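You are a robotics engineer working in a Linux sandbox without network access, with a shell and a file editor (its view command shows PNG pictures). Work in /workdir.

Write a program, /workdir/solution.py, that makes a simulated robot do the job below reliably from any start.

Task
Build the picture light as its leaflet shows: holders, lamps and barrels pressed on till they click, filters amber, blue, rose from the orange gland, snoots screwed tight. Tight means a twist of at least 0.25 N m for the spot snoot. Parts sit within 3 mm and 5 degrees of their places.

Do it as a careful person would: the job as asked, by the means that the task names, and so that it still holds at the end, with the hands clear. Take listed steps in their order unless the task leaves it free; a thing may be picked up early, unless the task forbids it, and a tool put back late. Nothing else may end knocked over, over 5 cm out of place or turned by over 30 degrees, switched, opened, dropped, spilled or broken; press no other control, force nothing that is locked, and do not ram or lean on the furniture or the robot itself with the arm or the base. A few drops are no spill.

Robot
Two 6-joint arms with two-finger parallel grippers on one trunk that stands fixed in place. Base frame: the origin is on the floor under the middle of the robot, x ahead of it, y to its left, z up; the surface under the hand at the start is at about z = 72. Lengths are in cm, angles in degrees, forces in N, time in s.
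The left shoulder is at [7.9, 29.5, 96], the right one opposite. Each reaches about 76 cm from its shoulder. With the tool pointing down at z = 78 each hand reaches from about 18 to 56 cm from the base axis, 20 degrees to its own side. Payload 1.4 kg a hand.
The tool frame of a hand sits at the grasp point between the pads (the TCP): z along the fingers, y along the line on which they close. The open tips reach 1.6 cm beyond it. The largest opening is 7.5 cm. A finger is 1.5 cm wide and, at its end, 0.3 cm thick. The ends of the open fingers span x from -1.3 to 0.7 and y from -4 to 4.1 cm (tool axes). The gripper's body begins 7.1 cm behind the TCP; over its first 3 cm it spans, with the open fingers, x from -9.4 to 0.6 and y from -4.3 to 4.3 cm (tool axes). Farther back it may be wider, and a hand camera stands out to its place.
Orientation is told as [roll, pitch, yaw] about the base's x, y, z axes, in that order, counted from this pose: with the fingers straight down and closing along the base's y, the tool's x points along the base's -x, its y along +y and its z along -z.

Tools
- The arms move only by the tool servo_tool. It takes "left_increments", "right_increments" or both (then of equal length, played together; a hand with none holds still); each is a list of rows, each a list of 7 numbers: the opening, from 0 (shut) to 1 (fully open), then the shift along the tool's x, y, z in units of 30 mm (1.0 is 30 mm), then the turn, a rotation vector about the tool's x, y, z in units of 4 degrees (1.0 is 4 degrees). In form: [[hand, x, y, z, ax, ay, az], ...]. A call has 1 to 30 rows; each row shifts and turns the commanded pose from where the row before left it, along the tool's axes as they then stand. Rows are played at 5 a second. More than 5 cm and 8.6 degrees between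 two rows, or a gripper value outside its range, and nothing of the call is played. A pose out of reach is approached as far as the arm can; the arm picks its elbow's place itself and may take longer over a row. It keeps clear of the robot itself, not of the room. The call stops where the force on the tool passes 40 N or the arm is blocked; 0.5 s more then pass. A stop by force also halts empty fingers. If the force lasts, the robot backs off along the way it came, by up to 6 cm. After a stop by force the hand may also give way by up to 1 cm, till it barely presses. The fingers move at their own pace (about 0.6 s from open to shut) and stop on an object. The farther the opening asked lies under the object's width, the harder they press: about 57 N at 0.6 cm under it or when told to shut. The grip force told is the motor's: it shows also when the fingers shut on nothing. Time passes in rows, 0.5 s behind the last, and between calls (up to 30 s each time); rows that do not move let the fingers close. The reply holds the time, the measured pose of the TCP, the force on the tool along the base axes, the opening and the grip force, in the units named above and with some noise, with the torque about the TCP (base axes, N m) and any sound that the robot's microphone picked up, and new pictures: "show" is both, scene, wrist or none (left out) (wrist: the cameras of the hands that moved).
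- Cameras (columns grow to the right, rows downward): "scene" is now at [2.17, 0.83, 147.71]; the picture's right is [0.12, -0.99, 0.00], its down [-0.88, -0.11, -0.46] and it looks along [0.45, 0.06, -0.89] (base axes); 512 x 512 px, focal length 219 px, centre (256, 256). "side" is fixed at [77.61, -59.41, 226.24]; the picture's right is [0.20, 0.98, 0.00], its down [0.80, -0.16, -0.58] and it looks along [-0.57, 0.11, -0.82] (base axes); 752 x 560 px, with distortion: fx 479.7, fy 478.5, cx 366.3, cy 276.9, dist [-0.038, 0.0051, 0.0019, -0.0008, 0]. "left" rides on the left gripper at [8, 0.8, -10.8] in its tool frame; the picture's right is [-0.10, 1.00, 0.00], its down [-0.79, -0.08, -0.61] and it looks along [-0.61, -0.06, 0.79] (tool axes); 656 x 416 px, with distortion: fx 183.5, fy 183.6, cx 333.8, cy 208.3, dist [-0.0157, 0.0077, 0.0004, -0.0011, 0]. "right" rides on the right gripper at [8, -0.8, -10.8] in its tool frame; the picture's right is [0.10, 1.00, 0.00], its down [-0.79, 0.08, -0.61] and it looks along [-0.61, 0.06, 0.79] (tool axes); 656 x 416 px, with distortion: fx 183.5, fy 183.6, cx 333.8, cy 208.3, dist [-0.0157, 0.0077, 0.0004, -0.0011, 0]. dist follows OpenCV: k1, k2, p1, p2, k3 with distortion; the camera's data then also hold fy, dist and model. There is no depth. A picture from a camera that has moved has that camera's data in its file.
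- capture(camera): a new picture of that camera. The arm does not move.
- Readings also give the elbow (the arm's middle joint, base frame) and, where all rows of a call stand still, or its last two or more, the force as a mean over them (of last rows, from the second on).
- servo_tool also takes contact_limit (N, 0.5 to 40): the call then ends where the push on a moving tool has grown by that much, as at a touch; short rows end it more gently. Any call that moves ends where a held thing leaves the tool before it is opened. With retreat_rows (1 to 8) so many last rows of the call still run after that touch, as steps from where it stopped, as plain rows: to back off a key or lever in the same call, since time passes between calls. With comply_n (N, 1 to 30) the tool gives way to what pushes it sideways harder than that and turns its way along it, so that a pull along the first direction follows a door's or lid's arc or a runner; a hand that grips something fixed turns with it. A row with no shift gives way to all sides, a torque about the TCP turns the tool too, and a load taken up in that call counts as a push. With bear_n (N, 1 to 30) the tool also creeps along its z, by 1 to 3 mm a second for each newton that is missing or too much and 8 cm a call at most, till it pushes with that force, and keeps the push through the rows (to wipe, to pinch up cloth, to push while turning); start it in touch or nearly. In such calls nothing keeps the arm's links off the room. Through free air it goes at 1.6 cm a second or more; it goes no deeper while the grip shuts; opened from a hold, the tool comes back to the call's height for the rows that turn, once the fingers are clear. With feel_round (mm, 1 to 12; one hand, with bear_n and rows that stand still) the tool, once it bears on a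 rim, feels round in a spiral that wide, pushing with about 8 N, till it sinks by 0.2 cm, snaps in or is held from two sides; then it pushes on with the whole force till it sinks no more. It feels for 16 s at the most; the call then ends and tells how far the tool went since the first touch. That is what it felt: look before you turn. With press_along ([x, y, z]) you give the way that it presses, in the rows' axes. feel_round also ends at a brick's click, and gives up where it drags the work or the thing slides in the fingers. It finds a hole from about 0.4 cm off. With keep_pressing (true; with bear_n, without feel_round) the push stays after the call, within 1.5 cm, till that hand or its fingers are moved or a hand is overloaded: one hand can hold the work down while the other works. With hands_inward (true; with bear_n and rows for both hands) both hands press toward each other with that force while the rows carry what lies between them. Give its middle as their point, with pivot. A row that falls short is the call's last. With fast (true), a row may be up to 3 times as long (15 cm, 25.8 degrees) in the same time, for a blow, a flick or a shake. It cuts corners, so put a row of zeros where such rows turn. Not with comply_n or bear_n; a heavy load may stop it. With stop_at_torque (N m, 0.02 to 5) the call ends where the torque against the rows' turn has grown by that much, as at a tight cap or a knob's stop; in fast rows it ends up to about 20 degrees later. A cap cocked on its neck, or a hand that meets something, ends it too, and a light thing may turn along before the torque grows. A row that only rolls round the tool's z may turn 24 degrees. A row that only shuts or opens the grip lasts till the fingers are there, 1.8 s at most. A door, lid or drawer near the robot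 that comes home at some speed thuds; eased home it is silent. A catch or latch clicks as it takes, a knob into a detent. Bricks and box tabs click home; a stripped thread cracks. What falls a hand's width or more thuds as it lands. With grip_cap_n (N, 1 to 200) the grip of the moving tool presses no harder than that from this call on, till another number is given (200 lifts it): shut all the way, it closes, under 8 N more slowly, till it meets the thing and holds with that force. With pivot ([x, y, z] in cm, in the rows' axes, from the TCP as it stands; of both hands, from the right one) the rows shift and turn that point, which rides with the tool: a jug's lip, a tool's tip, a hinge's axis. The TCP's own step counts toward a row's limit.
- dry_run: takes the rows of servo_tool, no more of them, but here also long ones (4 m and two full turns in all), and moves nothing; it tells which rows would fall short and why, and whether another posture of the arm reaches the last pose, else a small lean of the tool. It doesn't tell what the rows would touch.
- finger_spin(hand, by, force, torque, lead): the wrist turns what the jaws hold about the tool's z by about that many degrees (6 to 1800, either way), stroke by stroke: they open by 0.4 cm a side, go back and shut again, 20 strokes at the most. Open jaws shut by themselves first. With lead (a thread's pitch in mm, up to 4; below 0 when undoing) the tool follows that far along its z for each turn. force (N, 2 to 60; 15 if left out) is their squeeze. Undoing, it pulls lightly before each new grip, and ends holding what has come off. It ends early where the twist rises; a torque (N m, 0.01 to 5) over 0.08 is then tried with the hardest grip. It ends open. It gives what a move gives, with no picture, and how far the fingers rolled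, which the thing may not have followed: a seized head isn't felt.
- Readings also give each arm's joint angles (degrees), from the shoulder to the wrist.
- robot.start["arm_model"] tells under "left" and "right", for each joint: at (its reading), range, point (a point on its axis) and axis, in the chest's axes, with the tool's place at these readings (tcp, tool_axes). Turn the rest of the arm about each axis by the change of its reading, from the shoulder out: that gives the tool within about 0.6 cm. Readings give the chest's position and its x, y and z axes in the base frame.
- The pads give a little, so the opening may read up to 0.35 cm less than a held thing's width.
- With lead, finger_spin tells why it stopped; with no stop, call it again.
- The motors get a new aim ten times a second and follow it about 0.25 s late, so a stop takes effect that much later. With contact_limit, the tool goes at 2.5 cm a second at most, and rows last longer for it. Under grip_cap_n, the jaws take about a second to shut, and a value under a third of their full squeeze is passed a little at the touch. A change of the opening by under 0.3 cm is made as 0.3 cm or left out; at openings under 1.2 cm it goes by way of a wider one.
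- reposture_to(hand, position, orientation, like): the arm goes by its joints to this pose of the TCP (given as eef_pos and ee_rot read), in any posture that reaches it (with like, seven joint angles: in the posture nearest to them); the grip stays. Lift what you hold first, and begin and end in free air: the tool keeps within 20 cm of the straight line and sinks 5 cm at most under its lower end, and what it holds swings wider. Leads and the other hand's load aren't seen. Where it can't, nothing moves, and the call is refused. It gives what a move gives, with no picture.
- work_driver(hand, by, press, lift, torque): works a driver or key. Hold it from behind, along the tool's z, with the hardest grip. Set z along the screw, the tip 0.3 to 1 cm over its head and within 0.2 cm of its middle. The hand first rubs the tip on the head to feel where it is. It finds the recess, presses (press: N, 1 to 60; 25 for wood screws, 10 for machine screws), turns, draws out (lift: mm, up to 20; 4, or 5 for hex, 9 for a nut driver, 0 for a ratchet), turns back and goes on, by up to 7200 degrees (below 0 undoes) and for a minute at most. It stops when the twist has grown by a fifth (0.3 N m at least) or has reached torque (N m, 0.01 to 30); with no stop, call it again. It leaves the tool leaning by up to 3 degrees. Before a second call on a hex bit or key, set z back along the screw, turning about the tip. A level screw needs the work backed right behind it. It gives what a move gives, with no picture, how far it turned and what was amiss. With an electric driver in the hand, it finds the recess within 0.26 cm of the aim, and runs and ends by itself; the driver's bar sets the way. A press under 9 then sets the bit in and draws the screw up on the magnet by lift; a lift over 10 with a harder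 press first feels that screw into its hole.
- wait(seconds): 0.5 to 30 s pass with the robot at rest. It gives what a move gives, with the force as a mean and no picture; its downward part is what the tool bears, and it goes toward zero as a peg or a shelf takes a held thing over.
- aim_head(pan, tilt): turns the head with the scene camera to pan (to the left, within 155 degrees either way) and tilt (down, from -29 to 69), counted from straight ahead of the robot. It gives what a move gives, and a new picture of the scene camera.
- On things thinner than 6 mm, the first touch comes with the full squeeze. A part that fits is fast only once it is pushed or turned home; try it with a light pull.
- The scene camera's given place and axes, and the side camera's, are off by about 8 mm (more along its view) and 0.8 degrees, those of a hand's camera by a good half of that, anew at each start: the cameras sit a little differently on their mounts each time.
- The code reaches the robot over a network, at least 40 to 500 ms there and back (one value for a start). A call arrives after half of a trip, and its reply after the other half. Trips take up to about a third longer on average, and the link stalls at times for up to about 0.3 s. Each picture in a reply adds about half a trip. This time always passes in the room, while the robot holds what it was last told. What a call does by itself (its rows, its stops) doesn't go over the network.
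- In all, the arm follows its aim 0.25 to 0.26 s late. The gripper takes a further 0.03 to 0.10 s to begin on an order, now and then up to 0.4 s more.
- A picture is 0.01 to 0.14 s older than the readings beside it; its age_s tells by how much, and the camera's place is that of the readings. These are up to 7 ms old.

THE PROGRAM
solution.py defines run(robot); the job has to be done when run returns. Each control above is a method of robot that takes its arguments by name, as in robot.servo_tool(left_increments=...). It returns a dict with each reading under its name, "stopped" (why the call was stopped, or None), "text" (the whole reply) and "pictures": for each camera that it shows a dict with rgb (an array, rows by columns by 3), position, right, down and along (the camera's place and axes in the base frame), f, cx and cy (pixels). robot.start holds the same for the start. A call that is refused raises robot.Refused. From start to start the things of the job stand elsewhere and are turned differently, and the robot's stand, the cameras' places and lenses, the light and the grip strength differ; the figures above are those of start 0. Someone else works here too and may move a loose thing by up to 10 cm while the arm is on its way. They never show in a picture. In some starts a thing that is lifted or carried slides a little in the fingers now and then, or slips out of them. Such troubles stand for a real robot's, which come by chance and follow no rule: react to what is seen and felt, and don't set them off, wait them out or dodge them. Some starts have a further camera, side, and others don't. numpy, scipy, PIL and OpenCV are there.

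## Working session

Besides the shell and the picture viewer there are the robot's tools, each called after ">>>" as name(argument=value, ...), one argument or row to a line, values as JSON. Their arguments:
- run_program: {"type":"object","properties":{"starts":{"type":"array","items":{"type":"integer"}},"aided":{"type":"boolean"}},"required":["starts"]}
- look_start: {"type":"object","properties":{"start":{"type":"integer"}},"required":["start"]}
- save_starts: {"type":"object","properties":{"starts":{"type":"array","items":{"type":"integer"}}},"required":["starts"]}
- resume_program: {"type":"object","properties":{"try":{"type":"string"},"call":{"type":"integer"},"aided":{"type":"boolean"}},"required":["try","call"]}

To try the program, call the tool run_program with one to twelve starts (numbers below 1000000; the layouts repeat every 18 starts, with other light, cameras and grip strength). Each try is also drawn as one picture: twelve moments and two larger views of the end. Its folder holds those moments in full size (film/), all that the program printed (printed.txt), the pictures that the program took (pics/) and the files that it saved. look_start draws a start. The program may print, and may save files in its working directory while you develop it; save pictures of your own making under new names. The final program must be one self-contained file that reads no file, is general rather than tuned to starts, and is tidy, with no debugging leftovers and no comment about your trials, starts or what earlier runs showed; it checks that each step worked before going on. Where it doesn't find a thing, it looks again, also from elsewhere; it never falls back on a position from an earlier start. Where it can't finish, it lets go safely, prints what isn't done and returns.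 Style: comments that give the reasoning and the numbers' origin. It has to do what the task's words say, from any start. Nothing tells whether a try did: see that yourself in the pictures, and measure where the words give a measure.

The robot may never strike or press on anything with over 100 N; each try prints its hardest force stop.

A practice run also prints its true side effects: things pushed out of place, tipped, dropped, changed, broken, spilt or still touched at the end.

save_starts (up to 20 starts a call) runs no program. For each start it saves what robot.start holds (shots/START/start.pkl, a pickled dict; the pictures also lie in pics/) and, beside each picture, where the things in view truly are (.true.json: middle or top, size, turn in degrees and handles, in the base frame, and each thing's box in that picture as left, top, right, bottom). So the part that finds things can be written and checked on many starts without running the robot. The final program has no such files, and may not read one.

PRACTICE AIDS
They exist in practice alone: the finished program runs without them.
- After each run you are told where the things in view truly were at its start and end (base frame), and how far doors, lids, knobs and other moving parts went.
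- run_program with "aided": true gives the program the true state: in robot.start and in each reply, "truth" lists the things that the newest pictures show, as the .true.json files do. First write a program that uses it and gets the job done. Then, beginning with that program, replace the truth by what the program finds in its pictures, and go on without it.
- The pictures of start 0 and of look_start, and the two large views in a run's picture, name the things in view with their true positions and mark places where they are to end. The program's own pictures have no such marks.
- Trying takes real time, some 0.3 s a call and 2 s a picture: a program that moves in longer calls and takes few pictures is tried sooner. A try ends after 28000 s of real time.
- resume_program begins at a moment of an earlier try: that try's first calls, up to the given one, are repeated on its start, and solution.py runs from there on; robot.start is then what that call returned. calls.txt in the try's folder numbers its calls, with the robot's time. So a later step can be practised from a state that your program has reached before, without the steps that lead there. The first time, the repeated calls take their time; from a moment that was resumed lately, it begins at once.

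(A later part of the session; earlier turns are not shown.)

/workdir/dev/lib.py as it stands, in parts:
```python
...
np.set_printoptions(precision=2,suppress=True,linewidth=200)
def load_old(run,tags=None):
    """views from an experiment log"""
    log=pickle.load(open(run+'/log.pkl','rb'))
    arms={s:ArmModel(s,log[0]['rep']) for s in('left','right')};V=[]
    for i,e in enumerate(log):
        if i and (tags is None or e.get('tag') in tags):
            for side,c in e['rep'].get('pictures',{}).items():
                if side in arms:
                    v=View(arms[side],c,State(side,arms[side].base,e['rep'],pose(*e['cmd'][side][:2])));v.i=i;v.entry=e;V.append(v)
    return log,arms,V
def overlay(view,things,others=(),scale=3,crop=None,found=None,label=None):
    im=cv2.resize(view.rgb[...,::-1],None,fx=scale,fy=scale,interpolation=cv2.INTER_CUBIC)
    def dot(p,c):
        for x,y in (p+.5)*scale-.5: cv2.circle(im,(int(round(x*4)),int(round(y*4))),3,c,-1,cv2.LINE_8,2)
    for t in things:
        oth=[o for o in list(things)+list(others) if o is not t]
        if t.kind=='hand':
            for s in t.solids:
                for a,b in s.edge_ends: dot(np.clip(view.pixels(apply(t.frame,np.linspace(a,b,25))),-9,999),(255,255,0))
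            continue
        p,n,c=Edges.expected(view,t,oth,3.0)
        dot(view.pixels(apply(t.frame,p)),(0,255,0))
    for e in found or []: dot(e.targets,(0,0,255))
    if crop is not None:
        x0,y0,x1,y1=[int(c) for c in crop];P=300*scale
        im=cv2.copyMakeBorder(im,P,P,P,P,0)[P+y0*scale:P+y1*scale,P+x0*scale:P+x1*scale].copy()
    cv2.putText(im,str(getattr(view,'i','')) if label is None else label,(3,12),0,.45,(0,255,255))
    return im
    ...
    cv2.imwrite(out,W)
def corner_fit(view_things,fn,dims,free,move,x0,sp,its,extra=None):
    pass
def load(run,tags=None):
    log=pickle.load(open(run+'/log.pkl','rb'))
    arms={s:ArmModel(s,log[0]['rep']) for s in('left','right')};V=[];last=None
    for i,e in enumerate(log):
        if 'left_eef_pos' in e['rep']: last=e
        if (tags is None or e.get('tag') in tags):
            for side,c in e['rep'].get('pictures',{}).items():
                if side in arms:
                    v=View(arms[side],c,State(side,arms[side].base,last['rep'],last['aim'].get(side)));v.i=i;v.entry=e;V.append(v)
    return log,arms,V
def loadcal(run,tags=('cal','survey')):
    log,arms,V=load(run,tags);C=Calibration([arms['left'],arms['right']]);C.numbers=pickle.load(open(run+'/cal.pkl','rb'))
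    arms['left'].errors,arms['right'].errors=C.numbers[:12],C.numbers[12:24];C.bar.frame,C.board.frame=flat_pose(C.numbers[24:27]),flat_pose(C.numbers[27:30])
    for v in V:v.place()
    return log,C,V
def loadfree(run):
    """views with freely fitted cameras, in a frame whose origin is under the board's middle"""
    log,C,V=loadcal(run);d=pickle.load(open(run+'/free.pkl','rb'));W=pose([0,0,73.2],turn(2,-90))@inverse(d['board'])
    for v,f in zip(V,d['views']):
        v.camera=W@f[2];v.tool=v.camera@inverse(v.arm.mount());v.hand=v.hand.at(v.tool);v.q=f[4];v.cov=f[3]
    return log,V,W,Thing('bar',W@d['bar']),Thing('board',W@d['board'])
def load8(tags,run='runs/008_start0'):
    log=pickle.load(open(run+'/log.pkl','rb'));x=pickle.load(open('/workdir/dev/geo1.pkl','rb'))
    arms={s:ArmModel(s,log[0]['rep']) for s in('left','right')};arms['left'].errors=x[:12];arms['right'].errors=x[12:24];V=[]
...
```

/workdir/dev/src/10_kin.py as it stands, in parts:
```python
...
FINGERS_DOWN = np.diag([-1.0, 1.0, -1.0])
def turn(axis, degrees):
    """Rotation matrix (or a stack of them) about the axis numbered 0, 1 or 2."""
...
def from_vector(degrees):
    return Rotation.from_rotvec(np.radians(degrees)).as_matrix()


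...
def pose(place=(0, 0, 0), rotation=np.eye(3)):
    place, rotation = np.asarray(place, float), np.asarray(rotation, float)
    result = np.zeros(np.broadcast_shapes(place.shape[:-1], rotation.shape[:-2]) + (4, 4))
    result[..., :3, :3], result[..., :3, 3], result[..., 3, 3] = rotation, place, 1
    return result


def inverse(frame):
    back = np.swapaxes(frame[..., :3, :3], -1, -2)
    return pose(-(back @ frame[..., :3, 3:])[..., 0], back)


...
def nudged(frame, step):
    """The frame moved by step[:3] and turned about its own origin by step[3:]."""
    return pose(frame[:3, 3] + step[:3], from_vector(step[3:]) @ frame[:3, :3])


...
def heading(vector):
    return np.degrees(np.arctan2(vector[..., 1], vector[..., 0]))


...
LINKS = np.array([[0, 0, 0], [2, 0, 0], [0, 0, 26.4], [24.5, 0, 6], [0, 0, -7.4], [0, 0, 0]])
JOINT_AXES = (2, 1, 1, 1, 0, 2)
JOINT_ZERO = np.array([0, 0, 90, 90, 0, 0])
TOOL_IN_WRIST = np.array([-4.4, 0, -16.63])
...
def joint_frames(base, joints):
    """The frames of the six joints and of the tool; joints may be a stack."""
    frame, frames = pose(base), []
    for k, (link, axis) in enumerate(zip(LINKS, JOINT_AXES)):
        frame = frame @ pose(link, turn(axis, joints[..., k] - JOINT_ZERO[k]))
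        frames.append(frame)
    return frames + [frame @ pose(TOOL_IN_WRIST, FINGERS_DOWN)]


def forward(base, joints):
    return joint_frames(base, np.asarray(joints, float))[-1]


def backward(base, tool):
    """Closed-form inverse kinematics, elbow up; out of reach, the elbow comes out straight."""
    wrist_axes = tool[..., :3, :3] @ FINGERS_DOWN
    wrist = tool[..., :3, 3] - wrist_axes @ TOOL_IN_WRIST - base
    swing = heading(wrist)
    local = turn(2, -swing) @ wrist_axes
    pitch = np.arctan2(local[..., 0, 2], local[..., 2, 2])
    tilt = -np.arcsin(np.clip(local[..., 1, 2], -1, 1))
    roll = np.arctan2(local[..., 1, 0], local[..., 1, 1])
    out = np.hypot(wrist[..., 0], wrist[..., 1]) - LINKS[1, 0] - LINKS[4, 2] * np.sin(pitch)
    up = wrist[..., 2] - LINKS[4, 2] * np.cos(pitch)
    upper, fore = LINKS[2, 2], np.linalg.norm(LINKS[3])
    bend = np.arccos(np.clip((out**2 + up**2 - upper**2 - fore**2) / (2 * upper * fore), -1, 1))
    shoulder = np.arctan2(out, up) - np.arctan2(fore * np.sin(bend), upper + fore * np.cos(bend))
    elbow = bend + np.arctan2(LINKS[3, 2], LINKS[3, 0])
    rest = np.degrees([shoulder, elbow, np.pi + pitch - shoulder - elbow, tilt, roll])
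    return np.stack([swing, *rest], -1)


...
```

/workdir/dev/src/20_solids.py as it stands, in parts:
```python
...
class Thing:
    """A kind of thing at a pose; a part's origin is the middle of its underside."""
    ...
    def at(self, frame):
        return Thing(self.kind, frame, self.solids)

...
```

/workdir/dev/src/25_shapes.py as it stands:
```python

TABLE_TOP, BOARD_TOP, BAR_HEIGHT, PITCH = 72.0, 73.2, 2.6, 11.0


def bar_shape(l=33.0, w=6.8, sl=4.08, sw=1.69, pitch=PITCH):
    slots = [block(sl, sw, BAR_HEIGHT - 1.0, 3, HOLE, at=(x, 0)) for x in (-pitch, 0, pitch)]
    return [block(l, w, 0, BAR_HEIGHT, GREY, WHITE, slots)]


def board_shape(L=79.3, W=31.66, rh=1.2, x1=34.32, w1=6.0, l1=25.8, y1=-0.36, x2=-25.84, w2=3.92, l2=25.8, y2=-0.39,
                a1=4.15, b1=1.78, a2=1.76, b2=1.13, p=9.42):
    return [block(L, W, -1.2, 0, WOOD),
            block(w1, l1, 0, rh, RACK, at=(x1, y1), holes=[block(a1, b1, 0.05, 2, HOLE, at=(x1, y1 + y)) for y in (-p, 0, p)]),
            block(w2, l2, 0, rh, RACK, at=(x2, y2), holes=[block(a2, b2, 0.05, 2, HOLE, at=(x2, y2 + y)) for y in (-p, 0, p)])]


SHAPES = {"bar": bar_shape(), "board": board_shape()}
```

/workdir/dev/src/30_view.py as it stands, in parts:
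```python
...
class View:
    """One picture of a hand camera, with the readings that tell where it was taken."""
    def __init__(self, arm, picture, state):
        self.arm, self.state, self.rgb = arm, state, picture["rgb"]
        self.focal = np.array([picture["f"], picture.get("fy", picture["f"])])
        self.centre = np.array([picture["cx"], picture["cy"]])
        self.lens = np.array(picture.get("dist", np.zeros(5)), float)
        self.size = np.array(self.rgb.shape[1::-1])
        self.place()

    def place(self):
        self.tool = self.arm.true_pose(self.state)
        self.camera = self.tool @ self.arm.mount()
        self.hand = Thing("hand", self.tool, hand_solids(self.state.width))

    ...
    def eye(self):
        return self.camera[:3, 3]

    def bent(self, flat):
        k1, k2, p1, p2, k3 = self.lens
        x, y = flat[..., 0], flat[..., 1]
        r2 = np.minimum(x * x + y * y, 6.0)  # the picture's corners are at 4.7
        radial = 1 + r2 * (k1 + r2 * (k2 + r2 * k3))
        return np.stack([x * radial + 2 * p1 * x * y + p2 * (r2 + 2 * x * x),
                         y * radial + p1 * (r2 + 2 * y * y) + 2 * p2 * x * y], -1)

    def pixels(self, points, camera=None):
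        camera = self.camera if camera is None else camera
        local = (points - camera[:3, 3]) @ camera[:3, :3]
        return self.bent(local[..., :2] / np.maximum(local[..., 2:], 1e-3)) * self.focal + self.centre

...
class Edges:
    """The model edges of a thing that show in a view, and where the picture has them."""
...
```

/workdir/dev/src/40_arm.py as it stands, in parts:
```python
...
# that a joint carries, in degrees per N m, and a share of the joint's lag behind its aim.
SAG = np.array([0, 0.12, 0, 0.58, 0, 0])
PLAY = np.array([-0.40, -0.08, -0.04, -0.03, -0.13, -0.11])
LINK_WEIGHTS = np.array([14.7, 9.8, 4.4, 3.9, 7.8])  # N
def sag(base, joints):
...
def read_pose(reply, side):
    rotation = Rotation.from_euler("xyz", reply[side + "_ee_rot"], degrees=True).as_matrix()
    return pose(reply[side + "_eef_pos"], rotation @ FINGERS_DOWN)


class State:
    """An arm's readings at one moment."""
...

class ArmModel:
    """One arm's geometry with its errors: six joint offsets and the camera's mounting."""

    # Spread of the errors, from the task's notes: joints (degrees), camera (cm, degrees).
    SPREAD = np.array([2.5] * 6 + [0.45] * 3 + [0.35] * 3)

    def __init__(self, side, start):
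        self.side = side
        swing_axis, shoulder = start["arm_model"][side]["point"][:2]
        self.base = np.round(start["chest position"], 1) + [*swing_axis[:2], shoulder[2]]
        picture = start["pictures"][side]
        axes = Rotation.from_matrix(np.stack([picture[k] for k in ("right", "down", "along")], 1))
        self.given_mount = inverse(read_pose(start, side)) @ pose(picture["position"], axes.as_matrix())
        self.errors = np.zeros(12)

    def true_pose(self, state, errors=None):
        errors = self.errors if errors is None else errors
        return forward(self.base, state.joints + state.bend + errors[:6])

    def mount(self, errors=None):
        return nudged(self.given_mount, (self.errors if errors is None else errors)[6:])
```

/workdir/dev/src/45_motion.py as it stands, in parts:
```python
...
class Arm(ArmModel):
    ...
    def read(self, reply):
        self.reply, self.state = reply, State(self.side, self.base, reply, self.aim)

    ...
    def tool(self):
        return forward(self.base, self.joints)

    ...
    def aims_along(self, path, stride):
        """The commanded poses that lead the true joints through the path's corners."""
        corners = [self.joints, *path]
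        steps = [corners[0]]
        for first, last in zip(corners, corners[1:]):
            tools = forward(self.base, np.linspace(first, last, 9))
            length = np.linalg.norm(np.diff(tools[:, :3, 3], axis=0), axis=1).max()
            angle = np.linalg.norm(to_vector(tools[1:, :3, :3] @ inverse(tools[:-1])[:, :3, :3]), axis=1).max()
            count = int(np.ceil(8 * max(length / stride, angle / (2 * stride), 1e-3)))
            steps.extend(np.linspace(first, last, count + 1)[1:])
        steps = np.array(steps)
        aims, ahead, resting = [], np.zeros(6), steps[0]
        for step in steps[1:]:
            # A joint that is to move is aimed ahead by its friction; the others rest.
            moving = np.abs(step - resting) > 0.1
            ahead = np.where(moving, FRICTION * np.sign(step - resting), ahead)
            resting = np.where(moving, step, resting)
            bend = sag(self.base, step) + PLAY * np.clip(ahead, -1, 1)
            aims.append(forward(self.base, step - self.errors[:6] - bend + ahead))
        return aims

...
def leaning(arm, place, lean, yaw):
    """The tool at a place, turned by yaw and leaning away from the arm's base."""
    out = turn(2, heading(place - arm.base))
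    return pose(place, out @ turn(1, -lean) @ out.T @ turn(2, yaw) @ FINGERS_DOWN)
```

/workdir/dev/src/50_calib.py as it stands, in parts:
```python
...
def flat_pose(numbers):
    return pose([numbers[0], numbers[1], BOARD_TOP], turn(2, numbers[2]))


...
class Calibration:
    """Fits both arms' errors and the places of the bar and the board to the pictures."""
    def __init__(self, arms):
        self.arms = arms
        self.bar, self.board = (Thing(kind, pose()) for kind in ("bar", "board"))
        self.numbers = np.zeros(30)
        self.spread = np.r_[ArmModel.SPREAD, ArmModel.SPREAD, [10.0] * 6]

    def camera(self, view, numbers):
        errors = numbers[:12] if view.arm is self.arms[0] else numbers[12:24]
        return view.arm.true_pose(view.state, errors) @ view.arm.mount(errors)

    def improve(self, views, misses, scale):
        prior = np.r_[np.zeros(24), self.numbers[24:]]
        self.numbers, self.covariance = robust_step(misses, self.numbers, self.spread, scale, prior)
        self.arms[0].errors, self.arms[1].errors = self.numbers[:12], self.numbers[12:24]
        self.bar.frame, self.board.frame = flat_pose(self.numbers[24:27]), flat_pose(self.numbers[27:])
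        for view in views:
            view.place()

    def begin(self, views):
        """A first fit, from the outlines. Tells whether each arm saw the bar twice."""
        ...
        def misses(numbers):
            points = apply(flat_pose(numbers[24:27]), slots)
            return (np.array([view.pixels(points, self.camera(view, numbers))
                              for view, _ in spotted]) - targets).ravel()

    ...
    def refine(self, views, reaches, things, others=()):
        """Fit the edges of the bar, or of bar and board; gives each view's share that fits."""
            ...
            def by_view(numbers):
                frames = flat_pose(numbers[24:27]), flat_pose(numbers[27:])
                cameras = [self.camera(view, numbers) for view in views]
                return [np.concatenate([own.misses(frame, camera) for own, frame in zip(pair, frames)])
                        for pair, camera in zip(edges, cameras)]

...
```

```bash
cd /workdir; cat > dev/t16.py <<'E'
# collect edge measurements of all views (found with the free cameras)
exec(open('/workdir/dev/lib.py').read())
D=[]
for run in sorted(glob.glob('runs/011_start*')):
    log,C,V=loadcal(run);d=pickle.load(open(run+'/free.pkl','rb'));bar,board=Thing('bar',d['bar']),Thing('board',d['board']);W=[]
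    for v,f in zip(V,d['views']):
        if f[4]<.6: continue
        v.camera=f[2];v.hand=v.hand.at(v.camera@inverse(v.arm.mount()))
        e=(Edges(v,bar,[board],1.5,6),Edges(v,board,[bar],1.5,8));v.rgb=None
        for a in e: a.view=None
        W.append(dict(side=v.arm.side,q=v.state.joints,lag=v.state.lag,focal=v.focal,centre=v.centre,lens=v.lens,e=[(a.points,a.normals,a.targets) for a in e]))
    D.append(dict(run=run,x=np.r_[C.numbers[:24],bar.frame[:2,3],heading(bar.frame[:3,0]),board.frame[:2,3],heading(board.frame[:3,0])],V=W,arms={a.side:(a.base,a.given_mount) for a in C.arms},truth=[t for t in log[0]['rep']['truth'] if t['name']=='ceiling bar'][0]))
pickle.dump(D,open('dev/edges_all.pkl','wb'))
E
python3 dev/t16.py; cat > dev/t17.py <<'E'
exec(open('/workdir/dev/lib.py').read())
D=pickle.load(open('dev/edges_all.pkl','rb'));SAG0=SAG.copy();SAG=np.ones(6)
G=dict(off=(6,3),mount=(6,.5),sag=(6,1.5),play=(6,.5),sgn=(6,.4),scale=(6,1.5),quad=(6,1.),link=(18,.3),axis=(18,.5),base=(3,.5),btilt=(3,.5),gs=(6,.5),bs=(3,2.),ws=(3,2.),wz=(1,.5),intr=(4,1.),bias=(2,.5))
def fk(base,q,dl,dr):
    f=pose(base)
    for k in range(6): f=f@pose(LINKS[k]+dl[k],from_vector(dr[k]))@pose((0,0,0),turn(JOINT_AXES[k],q[:,k]-JOINT_ZERO[k]))
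    return f@pose(TOOL_IN_WRIST,FINGERS_DOWN)
for d in D:
    d['S']={}
    for s in('left','right'):
        v=[v for v in d['V'] if v['side']==s];q=np.array([a['q'] for a in v]);vv=View.__new__(View);vv.lens=v[0]['lens']
        a=dict(q=q,lag=np.array([a['lag'] for a in v]),tau=np.array([sag(d['arms'][s][0],a) for a in q]),view=vv,f=v[0]['focal'],c=v[0]['centre'])
        for j,k in enumerate('PNT'): a[k]=np.concatenate([e[j] for w in v for e in w['e']])
        a['iv']=np.concatenate([np.full(len(e[0]),i) for i,w in enumerate(v) for e in w['e']]);a['it']=np.concatenate([np.full(len(e[0]),j) for w in v for j,e in enumerate(w['e'])])
        d['S'][s]=a
def unpack(groups,x):
    p={g:np.zeros(G[g][0]) for g in G};o=0
    for g in groups: p[g]=x[o:o+G[g][0]];o+=G[g][0]
    return p
def res(d,own,shared,x,y):
    n=sum(G[g][0] for g in own);out=[];ps=unpack(shared,y);F=np.array([flat_pose(x[-6:-3]),flat_pose(x[-3:])]);F[:,2,3]+=ps['wz'][0]
    for j,s in enumerate(d['S']):
        p=unpack(own,x[j*n:]);p={g:p[g]+ps[g] for g in G};a=d['S'][s];dq=np.radians(a['q']-[0,30,90,50,0,0])
        q=a['q']+p['off']+(SAG0+p['sag'])*a['tau']+(PLAY+p['play'])*np.clip(a['lag'],-1,1)+p['sgn']*np.sign(a['lag'])+p['scale']*dq+p['quad']*dq**2+p['gs']*np.tanh(a['tau']/.1)
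        dl=p['link'].reshape(6,3).copy();dl[0]+=p['base'];dr=p['axis'].reshape(6,3).copy();dr[0]+=p['btilt']
        c=inverse(fk(d['arms'][s][0],q,dl,dr)@nudged(d['arms'][s][1],p['mount']))
        M=(c[:,None]@F)[a['iv'],a['it']];P=a['P']*(1+np.array([p['bs'],p['ws']])/100)[a['it']]
        l=np.einsum('nij,nj->ni',M[:,:3,:3],P)+M[:,:3,3]
        px=a['view'].bent(l[:,:2]/l[:,2:])*(a['f']+p['intr'][:2])+a['c']+p['intr'][2:]
        out.append(((px-a['T'])*a['N']).sum(1))
    return np.concatenate(out)
def gfit(own,shared,verbose=True):
    sp=np.concatenate([np.full(*G[g]) for g in own]*2+[[1000]*6]);ss=np.concatenate([np.full(*G[g]) for g in shared]+[[]]);n=len(sp);m=(n-6)//2
    X=[np.r_[d['x'][:12],np.zeros(m-12),d['x'][12:24],np.zeros(m-12),d['x'][24:]] for d in D];y=np.zeros(len(ss))
    for it in range(5):
        N=n*len(D)+len(ss);H=np.eye(N);S=np.r_[np.tile(sp,len(D)),ss];b=np.r_[np.concatenate(X),y]/S;chi=(b**2).sum();R=[]
        for k,d in enumerate(D):
            r=res(d,own,shared,X[k],y);w=.5/np.sqrt(1+(r/.7)**2);chi+=(.25*.49*np.log(1+(r/.7)**2)).sum();R.append(r)
            if it in(0,2): d['J']=np.stack([res(d,own,shared,X[k]+e,y)-r for e in 1e-4*np.eye(n)]+[res(d,own,shared,X[k],y+e)-r for e in 1e-4*np.eye(len(y))],1)/1e-4
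            ix=np.r_[k*n:(k+1)*n,n*len(D):N];J=d['J']*S[ix]*w[:,None];H[np.ix_(ix,ix)]+=J.T@J;b[ix]+=J.T@(r*w)
        st=-np.linalg.solve(H,b)*S
        for k in range(len(D)):X[k]=X[k]+st[k*n:(k+1)*n]
        y=y+st[n*len(D):]
    R=abs(np.concatenate(R));print(own[2:],shared,'ev %.0f'%(chi+np.linalg.slogdet(H)[1]),'med %.3f  90%% %.3f'%(np.median(R),np.percentile(R,90)),flush=True)
    if verbose:
        p=unpack(shared,y)
        print('   ',*[f'{g} {p[g]}' for g in shared])
        A=np.array([x[:2*m].reshape(2,m) for x in X]).reshape(-1,m);pm=unpack(own,A.mean(0));pv=unpack(own,A.std(0))
        for g in own: print('   own',g,pm[g],pv[g])
        print('   bar err',np.array([np.r_[(flat_pose(x[-6:-3])@pose([-.9,0,0]))[:2,3]-d['truth']['centre'][:2],x[-4]-d['truth']['yaw']] for x,d in zip(X,D)]).T.round(1).tolist())
for a in sys.argv[1:]:
    o,s=a.split('/');gfit(['off','mount']+[g for g in o.split(',') if g],[g for g in s.split(',') if g])
E
time (python3 dev/t17.py /sag /sag,btilt,base /sag,bs,ws,wz > /tmp/a & python3 dev/t17.py /sag,intr /sag,bs,ws,wz,intr,btilt > /tmp/b; wait); cat /tmp/a /tmp/b
```

```text
[] ['sag'] ev 5092 med 0.365  90% 1.174
    sag [ 0.   -0.03 -0.05  0.14  2.36  0.  ]
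   own off [ 0.26 -1.17  0.56  0.11 -0.82 -0.28] [1.22 0.22 0.59 1.64 1.31 1.87]
   own mount [ 0.15  0.06  0.12 -0.11 -0.35 -0.01] [0.39 0.24 0.39 0.22 0.24 0.09]
   bar err [[-0.0, -0.2, -1.5, 0.5, -0.4, 0.5, -0.8, -0.8, -1.3], [-1.1, 1.1, -0.1, -0.4, -1.2, -0.9, 0.4, 0.7, 0.7], [-0.6, 2.0, -0.1, -0.1, -2.0, -0.8, 0.1, 1.3, 1.4]]
[] ['sag', 'btilt', 'base'] ev 4933 med 0.357  90% 1.080
    sag [ 0.   -0.02 -0.16  0.09  1.91  0.  ] btilt [ 0.03 -0.6   0.09] base [-0.    0.   -0.79]
   own off [ 0.18 -1.17  0.73  0.54 -0.83 -0.28] [1.16 0.23 0.56 1.62 1.31 1.85]
   own mount [ 0.09  0.06 -0.16 -0.1  -0.23 -0.01] [0.39 0.25 0.4  0.23 0.25 0.09]
   bar err [[0.1, -0.1, -1.4, 0.7, -0.2, 0.7, -0.7, -0.6, -1.1], [-1.0, 1.0, -0.1, -0.3, -1.1, -0.8, 0.5, 0.7, 0.6], [-0.6, 2.0, -0.0, -0.0, -1.9, -0.8, 0.2, 1.2, 1.3]]
[] ['sag', 'bs', 'ws', 'wz'] ev 4702 med 0.309  90% 0.994
    sag [ 0.   -0.06 -0.08 -0.07  1.49  0.  ] bs [ 0.   -0.64 -2.39] ws [ 0.49 -0.03 -4.99] wz [0.26]
   own off [ 0.28 -0.6   0.23  0.34 -0.84 -0.26] [1.12 0.24 0.51 1.62 1.31 1.85]
   own mount [ 0.17  0.04 -0.15 -0.13 -0.36 -0.  ] [0.37 0.24 0.41 0.23 0.23 0.09]
   bar err [[0.0, -0.1, -1.4, 0.6, -0.2, 0.6, -0.7, -0.7, -1.1], [-0.9, 1.0, -0.1, -0.3, -1.1, -0.8, 0.5, 0.6, 0.6], [-0.5, 1.9, 0.0, 0.0, -1.8, -0.8, 0.3, 1.1, 1.2]]
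[] ['sag', 'intr'] ev 5008 med 0.347  90% 1.154
    sag [ 0.   -0.03 -0.05  0.14  2.34  0.  ] intr [ 1.07  0.5  -0.43  0.14]
   own off [ 0.26 -1.29  0.62  0.13 -0.84 -0.29] [1.22 0.22 0.54 1.62 1.31 1.86]
   own mount [ 0.19 -0.    0.04 -0.12 -0.35  0.01] [0.39 0.25 0.4  0.22 0.25 0.09]
   bar err [[-0.0, -0.3, -1.6, 0.5, -0.4, 0.5, -0.9, -0.8, -1.3], [-1.1, 1.0, -0.1, -0.4, -1.2, -0.9, 0.4, 0.7, 0.6], [-0.6, 2.0, -0.1, -0.1, -2.0, -0.9, 0.1, 1.3, 1.3]]
[] ['sag', 'bs', 'ws', 'wz', 'intr', 'btilt'] ev 4531 med 0.278  90% 0.915
    sag [ 0.   -0.07 -0.04 -0.1   1.77  0.  ] bs [-0.01 -0.36 -2.93] ws [ 0.54  0.3  -7.67] wz [0.44] intr [-0.39 -0.44 -0.39 -0.4 ] btilt [ 0.05 -0.7   0.09]
   own off [ 0.17 -0.07 -0.02  0.13 -0.84 -0.27] [1.11 0.23 0.51 1.62 1.3  1.83]
   own mount [ 0.07  0.01 -0.09 -0.09 -0.14  0.01] [0.37 0.24 0.41 0.22 0.24 0.09]
   bar err [[0.3, 0.2, -1.1, 0.9, 0.1, 0.9, -0.4, -0.4, -0.8], [-0.9, 1.0, -0.1, -0.3, -1.0, -0.8, 0.5, 0.6, 0.6], [-0.6, 1.9, -0.0, 0.0, -1.8, -0.8, 0.3, 1.1, 1.1]]
real	0m5.875s
user	0m11.125s
sys	0m0.181s
```

```bash
cd /workdir; B=sag,bs,ws,wz,intr; (python3 dev/t17.py /$B,btilt,link /$B,link,scale /$B,btilt,gs /$B,btilt,play,sgn /$B,btilt,scale /$B,btilt,axis > /tmp/a & python3 dev/t17.py base/$B,btilt btilt/$B,btilt link/$B,btilt axis/$B,btilt scale/$B,btilt sgn/$B,btilt,play,sgn gs/$B,btilt intr/$B,btilt quad/$B,btilt > /tmp/b; wait); cat /tmp/a /tmp/b | grep -v "bar err\|own mount\|own off" | cut -c1-400
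```

```text
[] ['sag', 'bs', 'ws', 'wz', 'intr', 'btilt', 'link'] ev 4525 med 0.272  90% 0.898
    sag [ 0.   -0.06 -0.02  0.1   0.87  0.  ] bs [ 0.1  -0.21 -3.07] ws [ 0.67  0.43 -7.43] wz [0.15] intr [-0.52 -0.37 -0.35 -0.8 ] btilt [ 0.05 -0.68  0.09] link [-0.    0.   -0.06  0.07 -0.01 -0.06 -0.06 -0.01  0.08 -0.07 -0.01  0.02  0.04 -0.01 -0.57  0.04  0.04  0.31]
[] ['sag', 'bs', 'ws', 'wz', 'intr', 'link', 'scale'] ev 4678 med 0.289  90% 0.959
    sag [ 0.   -0.04 -0.14  0.22  0.81  0.  ] bs [ 0.24 -0.38 -2.79] ws [ 0.72  0.21 -5.31] wz [-0.03] intr [-0.75 -0.67 -0.46 -0.64] link [-0.    0.    0.01 -0.14 -0.01  0.01 -0.2  -0.01  0.15 -0.04 -0.01 -0.15  0.07 -0.01 -0.59  0.07  0.01  0.41] scale [ 0.06 -0.56 -0.23  0.14  0.25 -0.05]
[] ['sag', 'bs', 'ws', 'wz', 'intr', 'btilt', 'gs'] ev 4503 med 0.272  90% 0.901
    sag [ 0.   -0.07 -0.08 -0.27  0.95  0.  ] bs [-0.08 -0.41 -2.81] ws [ 0.48  0.24 -7.65] wz [0.36] intr [-0.41 -0.59 -0.4  -0.35] btilt [ 0.05 -0.68  0.08] gs [0.   0.01 0.13 0.09 0.1  0.  ]
[] ['sag', 'bs', 'ws', 'wz', 'intr', 'btilt', 'play', 'sgn'] ev 4488 med 0.261  90% 0.851
    sag [ 0.   -0.07 -0.11 -0.1   1.28  0.  ] bs [ 0.03 -0.18 -2.98] ws [ 0.58  0.42 -7.63] wz [0.41] intr [-0.43 -0.68 -0.29 -0.53] btilt [ 0.06 -0.68  0.08] play [ 0.19  0.03 -0.02 -0.04  0.03 -0.02] sgn [-0.06 -0.03  0.01 -0.02 -0.05  0.03]
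[] ['sag', 'bs', 'ws', 'wz', 'intr', 'btilt', 'scale'] ev 4542 med 0.275  90% 0.902
    sag [ 0.   -0.1  -0.01  0.25  1.19  0.  ] bs [ 0.04 -0.33 -3.12] ws [ 0.58  0.31 -7.53] wz [0.12] intr [-0.38 -0.3  -0.4  -0.42] btilt [ 0.05 -0.68  0.09] scale [-0.03  0.29  0.12  0.46 -0.31 -0.06]
[] ['sag', 'bs', 'ws', 'wz', 'intr', 'btilt', 'axis'] ev 4545 med 0.275  90% 0.905
    sag [ 0.   -0.07 -0.03 -0.13  1.97  0.  ] bs [ 0.08 -0.3  -2.7 ] ws [ 0.62  0.37 -7.41] wz [0.38] intr [-0.6  -0.77 -0.29 -0.33] btilt [ 0.03 -0.35  0.03] axis [ 0.03 -0.35  0.03 -0.03 -0.01  0.06  0.02 -0.01  0.07  0.01 -0.09  0.01 -0.21  0.66 -0.15 -0.21 -0.35 -0.04]
['base'] ['sag', 'bs', 'ws', 'wz', 'intr', 'btilt'] ev 4330 med 0.241  90% 0.792
    sag [ 0.   -0.07 -0.06 -0.06  1.64  0.  ] bs [-0.05 -0.43 -2.91] ws [ 0.48  0.2  -7.38] wz [0.56] intr [-0.39 -0.41 -0.34 -0.28] btilt [ 0.06 -0.69  0.08]
   own base [-0.    0.   -0.03] [0.08 0.22 0.26]
['btilt'] ['sag', 'bs', 'ws', 'wz', 'intr', 'btilt'] ev 4434 med 0.250  90% 0.824
    sag [ 0.   -0.07 -0.04 -0.09  1.78  0.  ] bs [ 0.   -0.34 -2.98] ws [ 0.55  0.28 -7.85] wz [0.45] intr [-0.4  -0.47 -0.38 -0.32] btilt [ 0.02 -0.69  0.06]
   own btilt [ 0.   -0.04  0.  ] [0.27 0.23 0.03]
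['link'] ['sag', 'bs', 'ws', 'wz', 'intr', 'btilt'] ev 4501 med 0.223  90% 0.744
    sag [ 0.   -0.07 -0.06  0.    1.56  0.  ] bs [ 0.02 -0.35 -2.99] ws [ 0.56  0.28 -7.21] wz [0.48] intr [-0.4  -0.4  -0.32 -0.39] btilt [ 0.06 -0.65  0.08]
   own link [-0.    0.   -0.01 -0.01 -0.01 -0.01  0.   -0.01  0.05 -0.05 -0.01 -0.    0.02 -0.01 -0.07  0.02  0.03  0.02] [0.03 0.21 0.12 0.09 0.03 0.12 0.01 0.03 0.09 0.09 0.03 0.04 0.05 0.03 0.17 0.05 0.09 0.12]
['axis'] ['sag', 'bs', 'ws', 'wz', 'intr', 'btilt'] ev 4605 med 0.226  90% 0.762
    sag [ 0.   -0.07  0.   -0.07  1.87  0.  ] bs [-0.08 -0.41 -3.15] ws [ 0.46  0.21 -7.86] wz [0.3] intr [-0.24 -0.32 -0.31 -0.2 ] btilt [ 0.03 -0.73  0.06]
   own axis [ 0.   -0.04  0.   -0.01  0.    0.    0.01 -0.    0.02 -0.02 -0.   -0.01 -0.02  0.1  -0.09 -0.02 -0.12 -0.  ] [0.29 0.22 0.03 0.29 0.01 0.04 0.13 0.01 0.11 0.17 0.04 0.15 0.03 0.12 0.35 0.03 0.17 0.05]
['scale'] ['sag', 'bs', 'ws', 'wz', 'intr', 'btilt'] ev 4761 med 0.237  90% 0.788
    sag [ 0.   -0.09 -0.07  0.25  1.41  0.  ] bs [ 0.05 -0.37 -3.06] ws [ 0.61  0.26 -7.31] wz [0.24] intr [-0.53 -0.38 -0.36 -0.39] btilt [ 0.05 -0.67  0.09]
   own scale [-0.03  0.09  0.07  0.42 -0.15 -0.07] [0.29 0.47 0.24 0.2  0.38 0.07]
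['sgn'] ['sag', 'bs', 'ws', 'wz', 'intr', 'btilt', 'play', 'sgn'] ev 4890 med 0.226  90% 0.771
    sag [ 0.   -0.07 -0.15 -0.03  1.28  0.  ] bs [ 0.05 -0.18 -2.92] ws [ 0.61  0.4  -7.43] wz [0.45] intr [-0.47 -0.67 -0.28 -0.44] btilt [ 0.06 -0.65  0.08] play [ 0.14  0.04 -0.02  0.    0.   -0.09] sgn [-0.04 -0.03  0.   -0.04 -0.02  0.06]
   own sgn [-0. -0.  0. -0. -0.  0.] [0.03 0.04 0.03 0.04 0.02 0.05]
['gs'] ['sag', 'bs', 'ws', 'wz', 'intr', 'btilt'] ev 4548 med 0.253  90% 0.854
    sag [ 0.   -0.08 -0.06 -0.33  1.3   0.  ] bs [-0.09 -0.38 -2.73] ws [ 0.49  0.25 -7.55] wz [0.28] intr [-0.39 -0.6  -0.41 -0.35] btilt [ 0.04 -0.64  0.08]
   own gs [0.   0.01 0.01 0.12 0.04 0.  ] [0.   0.01 0.01 0.08 0.12 0.  ]
['intr'] ['sag', 'bs', 'ws', 'wz', 'intr', 'btilt'] ev 4609 med 0.270  90% 0.881
    sag [ 0.   -0.07 -0.04 -0.07  1.87  0.  ] bs [-0.01 -0.33 -2.97] ws [ 0.54  0.3  -7.61] wz [0.43] intr [-0.35 -0.38 -0.37 -0.38] btilt [ 0.04 -0.69  0.09]
   own intr [-0.02 -0.02 -0.02 -0.02] [0.37 0.41 0.5  0.39]
['quad'] ['sag', 'bs', 'ws', 'wz', 'intr', 'btilt'] ev 4623 med 0.231  90% 0.813
    sag [ 0.   -0.06 -0.02 -0.11  1.63  0.  ] bs [-0.05 -0.37 -2.81] ws [ 0.53  0.26 -7.69] wz [0.43] intr [-0.32 -0.45 -0.29 -0.23] btilt [ 0.06 -0.72  0.07]
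   own quad [ 0.04  0.31 -0.06 -0.73  0.01 -0.03] [0.24 0.4  0.22 0.7  0.49 0.11]
```

```bash
cd /workdir; python3 - <<'E'
import re
def sub(f,a,b,n=1):
    s=open(f).read();assert a in s,(f,a);open(f,'w').write(s.replace(a,b) if n==0 else s.replace(a,b,n))
k='dev/src/10_kin.py'
sub(k,'frame, frames = pose(base), []','frame, frames = base, []')
sub(k,'''    wrist_axes = tool[..., :3, :3] @ FINGERS_DOWN
    wrist = tool[..., :3, 3] - wrist_axes @ TOOL_IN_WRIST - base
''','''    tool = inverse(base) @ tool
    wrist_axes = tool[..., :3, :3] @ FINGERS_DOWN
    wrist = tool[..., :3, 3] - wrist_axes @ TOOL_IN_WRIST
''')
a='dev/src/40_arm.py'
sub(a,'SAG = np.array([0, 0.12, 0, 0.58, 0, 0])','SAG = np.array([0, 0.05, -0.08, 0.5, 1.4, 0])')
sub(a,'PLAY = np.array([-0.40, -0.08, -0.04, -0.03, -0.13, -0.11])','PLAY = np.array([-0.35, -0.08, -0.05, -0.08, -0.15, -0.1])')
s=open(a).read();s=s[:s.index('class ArmModel')]+'''class ArmModel:
    """One arm's geometry with its errors: joint offsets, the camera's mounting, the stand."""

    # Usual size and spread of the errors (cm and degrees), fitted to pictures of the bar.
    USUAL = np.array([0] * 12 + [0, 0, -0.5, 0, -0.7, 0])
    SPREAD = np.array([1.5, 0.5, 1, 2, 2, 2.2] + [0.4] * 3 + [0.3] * 3 + [0.2, 0.25, 0.3, 0.25, 0.25, 0.01])

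    def __init__(self, side, start):
        self.side = side
        swing_axis, shoulder = start["arm_model"][side]["point"][:2]
        self.given_base = pose(np.round(start["chest position"], 1) + [*swing_axis[:2], shoulder[2]])
        picture = start["pictures"][side]
        axes = Rotation.from_matrix(np.stack([picture[k] for k in ("right", "down", "along")], 1))
        self.given_mount = inverse(read_pose(start, side)) @ pose(picture["position"], axes.as_matrix())
        self.adopt(self.USUAL)

    def adopt(self, errors):
        self.errors = errors
        self.mount, self.base = nudged(self.given_mount, errors[6:12]), nudged(self.given_base, errors[12:])

    def true_pose(self, state):
        return forward(self.base, state.joints + state.bend + self.errors[:6])
'''
open(a,'w').write(s)
m='dev/src/45_motion.py'
sub(m,'State(self.side, self.base, reply','State(self.side, self.given_base, reply')
sub(m,'aims.append(forward(self.base, step','aims.append(forward(self.given_base, step')
sub(m,'heading(place - arm.base)','heading(place - arm.base[:3, 3])')
v='dev/src/30_view.py'
sub(v,'self.arm.mount()','self.arm.mount')
sub(v,'self.centre = np.array([picture["cx"], picture["cy"]])','self.centre = np.array([picture["cx"], picture["cy"]]) - 0.4  # told from the first pixel\'s corner')
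c='dev/src/50_calib.py'
s=open(c).read()
s=s.replace('''        self.numbers = np.zeros(30)
        self.spread = np.r_[ArmModel.SPREAD, ArmModel.SPREAD, [10.0] * 6]

    def camera(self, view, numbers):
        errors = numbers[:12] if view.arm is self.arms[0] else numbers[12:24]
        return view.arm.true_pose(view.state, errors) @ view.arm.mount(errors)
''','''        self.numbers = np.r_[ArmModel.USUAL, ArmModel.USUAL, np.zeros(6)]
        self.spread = np.r_[ArmModel.SPREAD, ArmModel.SPREAD, [10.0] * 6]

    def cameras(self, views, numbers):
        for arm, errors in zip(self.arms, (numbers[:18], numbers[18:36])):
            arm.adopt(errors)
        return [view.arm.true_pose(view.state) @ view.arm.mount for view in views]
''').replace('np.r_[np.zeros(24), self.numbers[24:]]','np.r_[ArmModel.USUAL, ArmModel.USUAL, self.numbers[36:]]').replace('''        self.arms[0].errors, self.arms[1].errors = self.numbers[:12], self.numbers[12:24]
''','''        self.cameras([], self.numbers)
''').replace('24:27','36:39').replace('[27:]','[39:]').replace('''            return (np.array([view.pixels(points, self.camera(view, numbers))
                              for view, _ in spotted]) - targets).ravel()''','''            cameras = self.cameras([view for view, _ in spotted], numbers)
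            return (np.array([view.pixels(points, camera)
                              for (view, _), camera in zip(spotted, cameras)]) - targets).ravel()''').replace('[self.camera(view, numbers) for view in views]','self.cameras(views, numbers)')
open(c,'w').write(s)
sub('dev/src/25_shapes.py','L=79.3, W=31.66, rh=1.2, x1=34.32','L=79.7, W=31.75, rh=1.12, x1=34.5')
sub('dev/src/25_shapes.py','x2=-25.84','x2=-25.97')
l='dev/lib.py';s=open(l).read()
s=s[:s.index('def load_old')]+s[s.index('def overlay'):s.index('def corner_fit')]+s[s.index('def load(run'):s.index('def loadcal')].replace('arms[side].base','arms[side].given_base').replace("v.i=i;","v.i=i;v.last=last;")+'''def loadcal(run,tags=('cal','survey')):
    log,arms,V=load(run,tags);C=Calibration([arms['left'],arms['right']]);f=run+'/cal2.pkl'
    if not os.path.exists(f):
        x=pickle.load(open(run+'/cal.pkl','rb'))
        if len(x)==30:
            W=load(run,('cal','survey'))[2]
            for v in W: v.arm=arms[v.arm.side]
            C.begin(W[:10]);[v.place() for v in W];print(C.refine(W,(7,5,4,3,2,2,1.5),[C.bar,C.board]));x=C.numbers
        pickle.dump(x,open(f,'wb'))
    C.numbers=pickle.load(open(f,'rb'));C.cameras([],C.numbers);C.bar.frame,C.board.frame=flat_pose(C.numbers[36:39]),flat_pose(C.numbers[39:])
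    for v in V:v.place()
    return log,C,V
'''
open(l,'w').write(s)
E
grep -n "base\b" dev/fake0.py | head; cat > dev/t18.py <<'E'
exec(open('/workdir/dev/lib.py').read())
for run in sys.argv[1:]:
    log,C,V=loadcal(run);print(run,C.numbers[36:],C.numbers[12:18],C.numbers[30:36])
E
time (python3 dev/t18.py runs/011* > /tmp/a & python3 dev/t18.py runs/010* > /tmp/b; wait); cat /tmp/a /tmp/b; cat dev/fake0.py; python3 -c "
import pickle;print(pickle.load(open('runs/011_start27/log.pkl','rb'))[0]['rep']['truth'][:6])"
```

```text
12:        s.base={k:ArmModel(k,s.start).base for k in s.T}
25:                q=backward(s.base[k],s.T[k])
[0.84 0.81 0.63 0.88 0.91 0.88 0.77 0.8  0.91 0.88 0.94 0.81 0.89 0.88 0.86 0.71 0.91 0.94 0.92 0.74 0.83 0.86]
runs/011_start27 [ 54.96  -0.07 -92.78  52.88   0.07 -92.67] [-0.01  0.08 -0.29  0.   -0.93 -0.  ] [ 0.01 -0.08 -0.51  0.24 -0.75  0.  ]
[0.82 0.72 0.83 0.92 0.93 0.76 0.76 0.74 0.89 0.92 0.93 0.91 0.9  0.84 0.84 0.84 0.89 0.92 0.78 0.82 0.83 0.92]
runs/011_start28 [ 39.88   7.84 -88.45  37.8    7.79 -88.47] [ 0.04 -0.06 -0.49 -0.08 -0.97  0.  ] [-0.04  0.06 -0.29  0.2  -0.51  0.  ]
[0.87 0.82 0.66 0.81 0.86 0.79 0.76 0.92 0.78 0.92 0.9  0.84 0.8  0.74 0.85 0.57 0.89 0.92 0.91 0.75 0.87 0.78]
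runs/011_start29 [ 42.66  -3.31 -88.21  39.77  -1.83 -89.01] [ 0.02  0.22 -0.62  0.08 -0.69  0.  ] [-0.03 -0.22 -1.15  0.23 -0.65  0.  ]
[0.74 0.79 0.77 0.81 0.89 0.82 0.77 0.9  0.82 0.95 0.83 0.9  0.79 0.87 0.84 0.88 0.88 0.93 0.81 0.74 0.89 0.79]
runs/011_start30 [ 45.83  -0.29 -89.14  43.77  -0.28 -89.08] [-0.01  0.26 -0.34  0.03 -0.97 -0.  ] [ 0.01 -0.26 -0.85 -0.06 -0.77 -0.  ]
[0.83 0.74 0.66 0.87 0.9  0.85 0.86 0.83 0.86 0.94 0.82 0.87 0.88 0.85 0.81 0.76 0.84 0.83 0.81 0.77 0.88 0.71]
runs/011_start31 [ 38.56  -5.24 -94.57  36.48  -5.04 -94.53] [-0.05 -0.27 -0.23 -0.22 -0.56 -0.  ] [ 0.04  0.27 -0.68  0.04 -0.72 -0.  ]
[0.85 0.84 0.76 0.83 0.95 0.86 0.64 0.91 0.75 0.93 0.92 0.93 0.91 0.88 0.82 0.85 0.9  0.94 0.57 0.82 0.89 0.78]
runs/011_start32 [ 46.12  -0.87 -89.84  44.05  -0.85 -89.82] [-0.04  0.26 -0.42 -0.05 -0.92 -0.  ] [ 0.04 -0.26 -0.59 -0.06 -0.85 -0.  ]
[0.8  0.85 0.76 0.85 0.94 0.79 0.78 0.9  0.84 0.9  0.81 0.87 0.86 0.74 0.76 0.71 0.81 0.94 0.92 0.71 0.84 0.89]
runs/011_start33 [ 35.18  -2.57 -90.79  33.13  -2.53 -90.78] [ 0.02 -0.24 -0.62 -0.05 -0.51  0.  ] [-0.02  0.24 -0.81  0.17 -0.2   0.  ]
[0.8  0.81 0.9  0.89 0.97 0.87 0.79 0.74 0.89 0.97 0.9  0.95 0.97 0.85 0.81 0.86 0.9  0.94 0.87 0.77 0.89 0.92]
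runs/011_start34 [ 40.42   5.68 -90.98  38.34   5.72 -90.98] [ 0.03 -0.12 -0.58 -0.   -0.85  0.  ] [-0.03  0.12 -0.43  0.01 -0.86  0.  ]
[0.72 0.8  0.88 0.85 0.91 0.8  0.87 0.62 0.75 0.88 0.94 0.92 0.85 0.88 0.85 0.74 0.92 0.9  0.92 0.81 0.83 0.74]
runs/011_start35 [ 45.32  10.52 -89.05  43.26  10.52 -89.06] [ 0.05 -0.14 -0.54  0.27 -0.58  0.  ] [-0.05  0.14 -0.46  0.22 -0.81  0.  ]
[0.22 0.15 0.06 0.19 0.02 0.22 0.08 0.07 0.16 0.17 0.04 0.   0.2  0.15 0.07 0.08 0.1  0.09 0.12 0.05 0.07 0.11 0.11 0.12 0.21 0.23]
runs/010_start18 [ 1.53 -0.11 -1.24  1.64 -0.1   0.3 ] [ 0.   -0.01 -0.54 -0.02 -0.53  0.  ] [-0.    0.01 -0.51  0.   -0.78 -0.  ]
[0.08 0.07 0.07 0.07 0.1  0.07 0.   0.   0.04 0.01 0.   0.   0.11 0.11 0.12 0.08 0.11 0.01 0.09 0.   0.   0.07 0.09 0.   0.   0.06]
runs/010_start19 [ 0.11  1.47 -1.1  -1.36  2.44 -2.85] [-0.    0.01 -0.49  0.04 -0.67 -0.  ] [ 0.   -0.01 -0.44  0.02 -0.66  0.  ]
[0.3  0.09 0.08 0.15 0.09 0.04 0.   0.   0.14 0.16 0.   0.   0.11 0.12 0.09 0.07 0.15 0.09 0.07 0.   0.   0.05 0.11 0.   0.   0.17]
runs/010_start20 [ 0.98 -2.74 -1.13 -0.88  0.45 -1.52] [ 0.   -0.03 -0.45  0.01 -0.81  0.  ] [-0.    0.03 -0.51  0.03 -0.79  0.  ]
[0.12 0.14 0.08 0.12 0.11 0.06 0.   0.   0.06 0.05 0.   0.   0.11 0.13 0.07 0.07 0.1  0.05 0.06 0.   0.   0.07 0.05 0.   0.   0.17]
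runs/010_start21 [ 0.34 -0.21 -0.82  0.59 -1.13  1.2 ] [-0.01 -0.08 -0.4  -0.05 -0.81 -0.  ] [ 0.01  0.08 -0.44 -0.09 -0.71 -0.  ]
[0.13 0.08 0.1  0.25 0.41 0.13 0.   0.   0.16 0.12 0.   0.   0.1  0.09 0.08 0.07 0.08 0.01 0.1  0.   0.   0.03 0.04 0.   0.   0.18]
runs/010_start22 [ 1.51  1.08 -0.92  0.23  0.16 -0.66] [-0.    0.05 -0.51 -0.07 -0.65 -0.  ] [ 0.   -0.05 -0.57 -0.01 -0.73 -0.  ]
[0.16 0.07 0.09 0.13 0.19 0.13 0.   0.   0.13 0.15 0.38 0.   0.17 0.16 0.15 0.1  0.12 0.07 0.14 0.   0.   0.15 0.14 0.   0.   0.31]
runs/010_start23 [ 1.47  0.86 -3.13  1.29 -0.62  1.57] [-0.02 -0.05 -0.48 -0.09 -0.65  0.  ] [ 0.02  0.05 -0.49  0.09 -0.65 -0.  ]
[0.12 0.08 0.06 0.14 0.09 0.11 0.   0.   0.08 0.12 0.   0.   0.   0.16 0.14 0.13 0.14 0.14 0.08 0.   0.   0.09 0.15 0.   0.   0.  ]
runs/010_start24 [ 1.8   0.16 -2.51  0.04 -0.72  1.7 ] [-0.    0.08 -0.53  0.04 -0.7   0.  ] [ 0.   -0.08 -0.56 -0.09 -0.69 -0.  ]
[0.16 0.11 0.1  0.07 0.04 0.02 0.   0.   0.04 0.05 0.   0.   0.   0.19 0.16 0.12 0.17 0.04 0.05 0.   0.   0.1  0.08 0.   0.   0.15]
runs/010_start25 [ 0.81  0.33 -1.29  1.29 -0.26  0.97] [-0.01  0.05 -0.4  -0.07 -0.66 -0.  ] [ 0.01 -0.05 -0.34 -0.02 -0.89 -0.  ]
[0.15 0.09 0.11 0.13 0.04 0.13 0.11 0.07 0.12 0.11 0.05 0.   0.12 0.22 0.13 0.14 0.19 0.14 0.14 0.11 0.18 0.1  0.12 0.1  0.12 0.09]
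runs/010_start26 [-0.63  2.64 -3.48 -0.26  1.15 -2.19] [-0.02 -0.02 -0.46 -0.02 -0.8  -0.  ] [ 0.02  0.02 -0.43  0.11 -0.78 -0.  ]
"""kinematic stand-in: only to catch crashes"""
import pickle,sys,json,glob,os,numpy as np
os.makedirs('/tmp/fk',exist_ok=True);os.chdir('/tmp/fk')
G={};exec(compile(open('/workdir/solution.py').read(),'solution.py','exec'),G);globals().update({k:v for k,v in G.items() if k[0]!='_' and k not in('run',)})
class Fake:
    class Refused(Exception):pass
    def __init__(s,n):
        s.start=pickle.load(open(f'/workdir/shots/{n}/start.pkl','rb'));th={}
        for f in glob.glob(f'/workdir/shots/{n}/pics/*.true.json'):
            for t in json.load(open(f))['things']: th[(t['name'],tuple(t['centre']))]=t
        s.start['truth']=list(th.values());s.T={k:read_pose(s.start,k) for k in('left','right')};s.t=0;s.w={'left':7.5,'right':7.5}
        s.base={k:ArmModel(k,s.start).base for k in s.T}
    def rep(s,pics=()):
        r=dict(s.start);r['pictures']={k:s.start['pictures'][k] for k in pics};r['text']='';r['stopped']=None;r['time_s']=s.t
        for k,T in s.T.items():
            r[k+'_eef_pos']=T[:3,3].round(2).tolist();r[k+'_ee_rot']=Rotation.from_matrix(T[:3,:3]@FINGERS_DOWN).as_euler('xyz',degrees=True).round(1).tolist();r[k+'_width']=s.w[k]
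        return r
    def servo_tool(s,show='none',**kw):
        sides=[k for k in s.T if k+'_increments' in kw]
        for k in sides:
            rows=np.array(kw[k+'_increments']);assert 1<=len(rows)<=30
            for r in rows:
                assert 0<=r[0]<=1 and np.linalg.norm(r[1:4])*3<=5 and (np.linalg.norm(r[4:])*4<=8.6 or abs(r[1:6]).max()==0),r
                s.T[k]=s.T[k]@pose(r[1:4]*3,from_vector(r[4:]*4));s.t+=.2;s.w[k]=r[0]*7.5
                q=backward(s.base[k],s.T[k])
                if joint_room(q)<-5: print('FAKE: out of range',k,q,file=sys.stderr)
        s.t+=.8
        return s.rep(sides if show!='none' else ())
    def capture(s,camera): return dict(pictures={camera:s.start['pictures'][camera]},text='')
    def __getattr__(s,n): return lambda **kw:s.rep()
f=Fake(int(sys.argv[1]));G['run'](f);sys.stdout=sys.__stdout__;print('time',f.t);o=open('out.txt').read();print(o[-int(sys.argv[2]) if len(sys.argv)>2 else -700:])
[{'name': 'ceiling bar', 'centre': [54.6, 1.8, 74.5], 'size': [34.8, 6.8, 2.6], 'yaw': -92.0, 'tilt': 0, 'foot_top_z': [73.2, 75.8]}, {'name': 'amber filter', 'centre': [39.5, -14.9, 73.9], 'size': [4.7, 4.7, 1.4], 'yaw': -96.0, 'tilt': 0, 'foot_top_z': [73.2, 74.6]}, {'name': 'blue filter', 'centre': [65.9, -14.3, 73.9], 'size': [4.7, 4.7, 1.4], 'yaw': -70.0, 'tilt': 0, 'foot_top_z': [73.2, 74.6]}, {'name': 'rose filter', 'centre': [39.7, 9.6, 73.9], 'size': [4.7, 4.7, 1.4], 'yaw': 74.0, 'tilt': 0, 'foot_top_z': [73.2, 74.6]}, {'name': 'lamp holder', 'centre': [38.3, -47.5, 75.0], 'size': [5.2, 5.0, 6.0], 'yaw': -92.0, 'tilt': 180, 'foot_top_z': [72.0, 77.9]}, {'name': 'spot lamp', 'centre': [44.0, 23.6, 75.0], 'size': [3.5, 3.5, 3.5], 'yaw': -17.0, 'tilt': 0, 'foot_top_z': [73.2, 76.7]}]
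real	1m10.173s
user	2m1.333s
sys	0m0.478s
```

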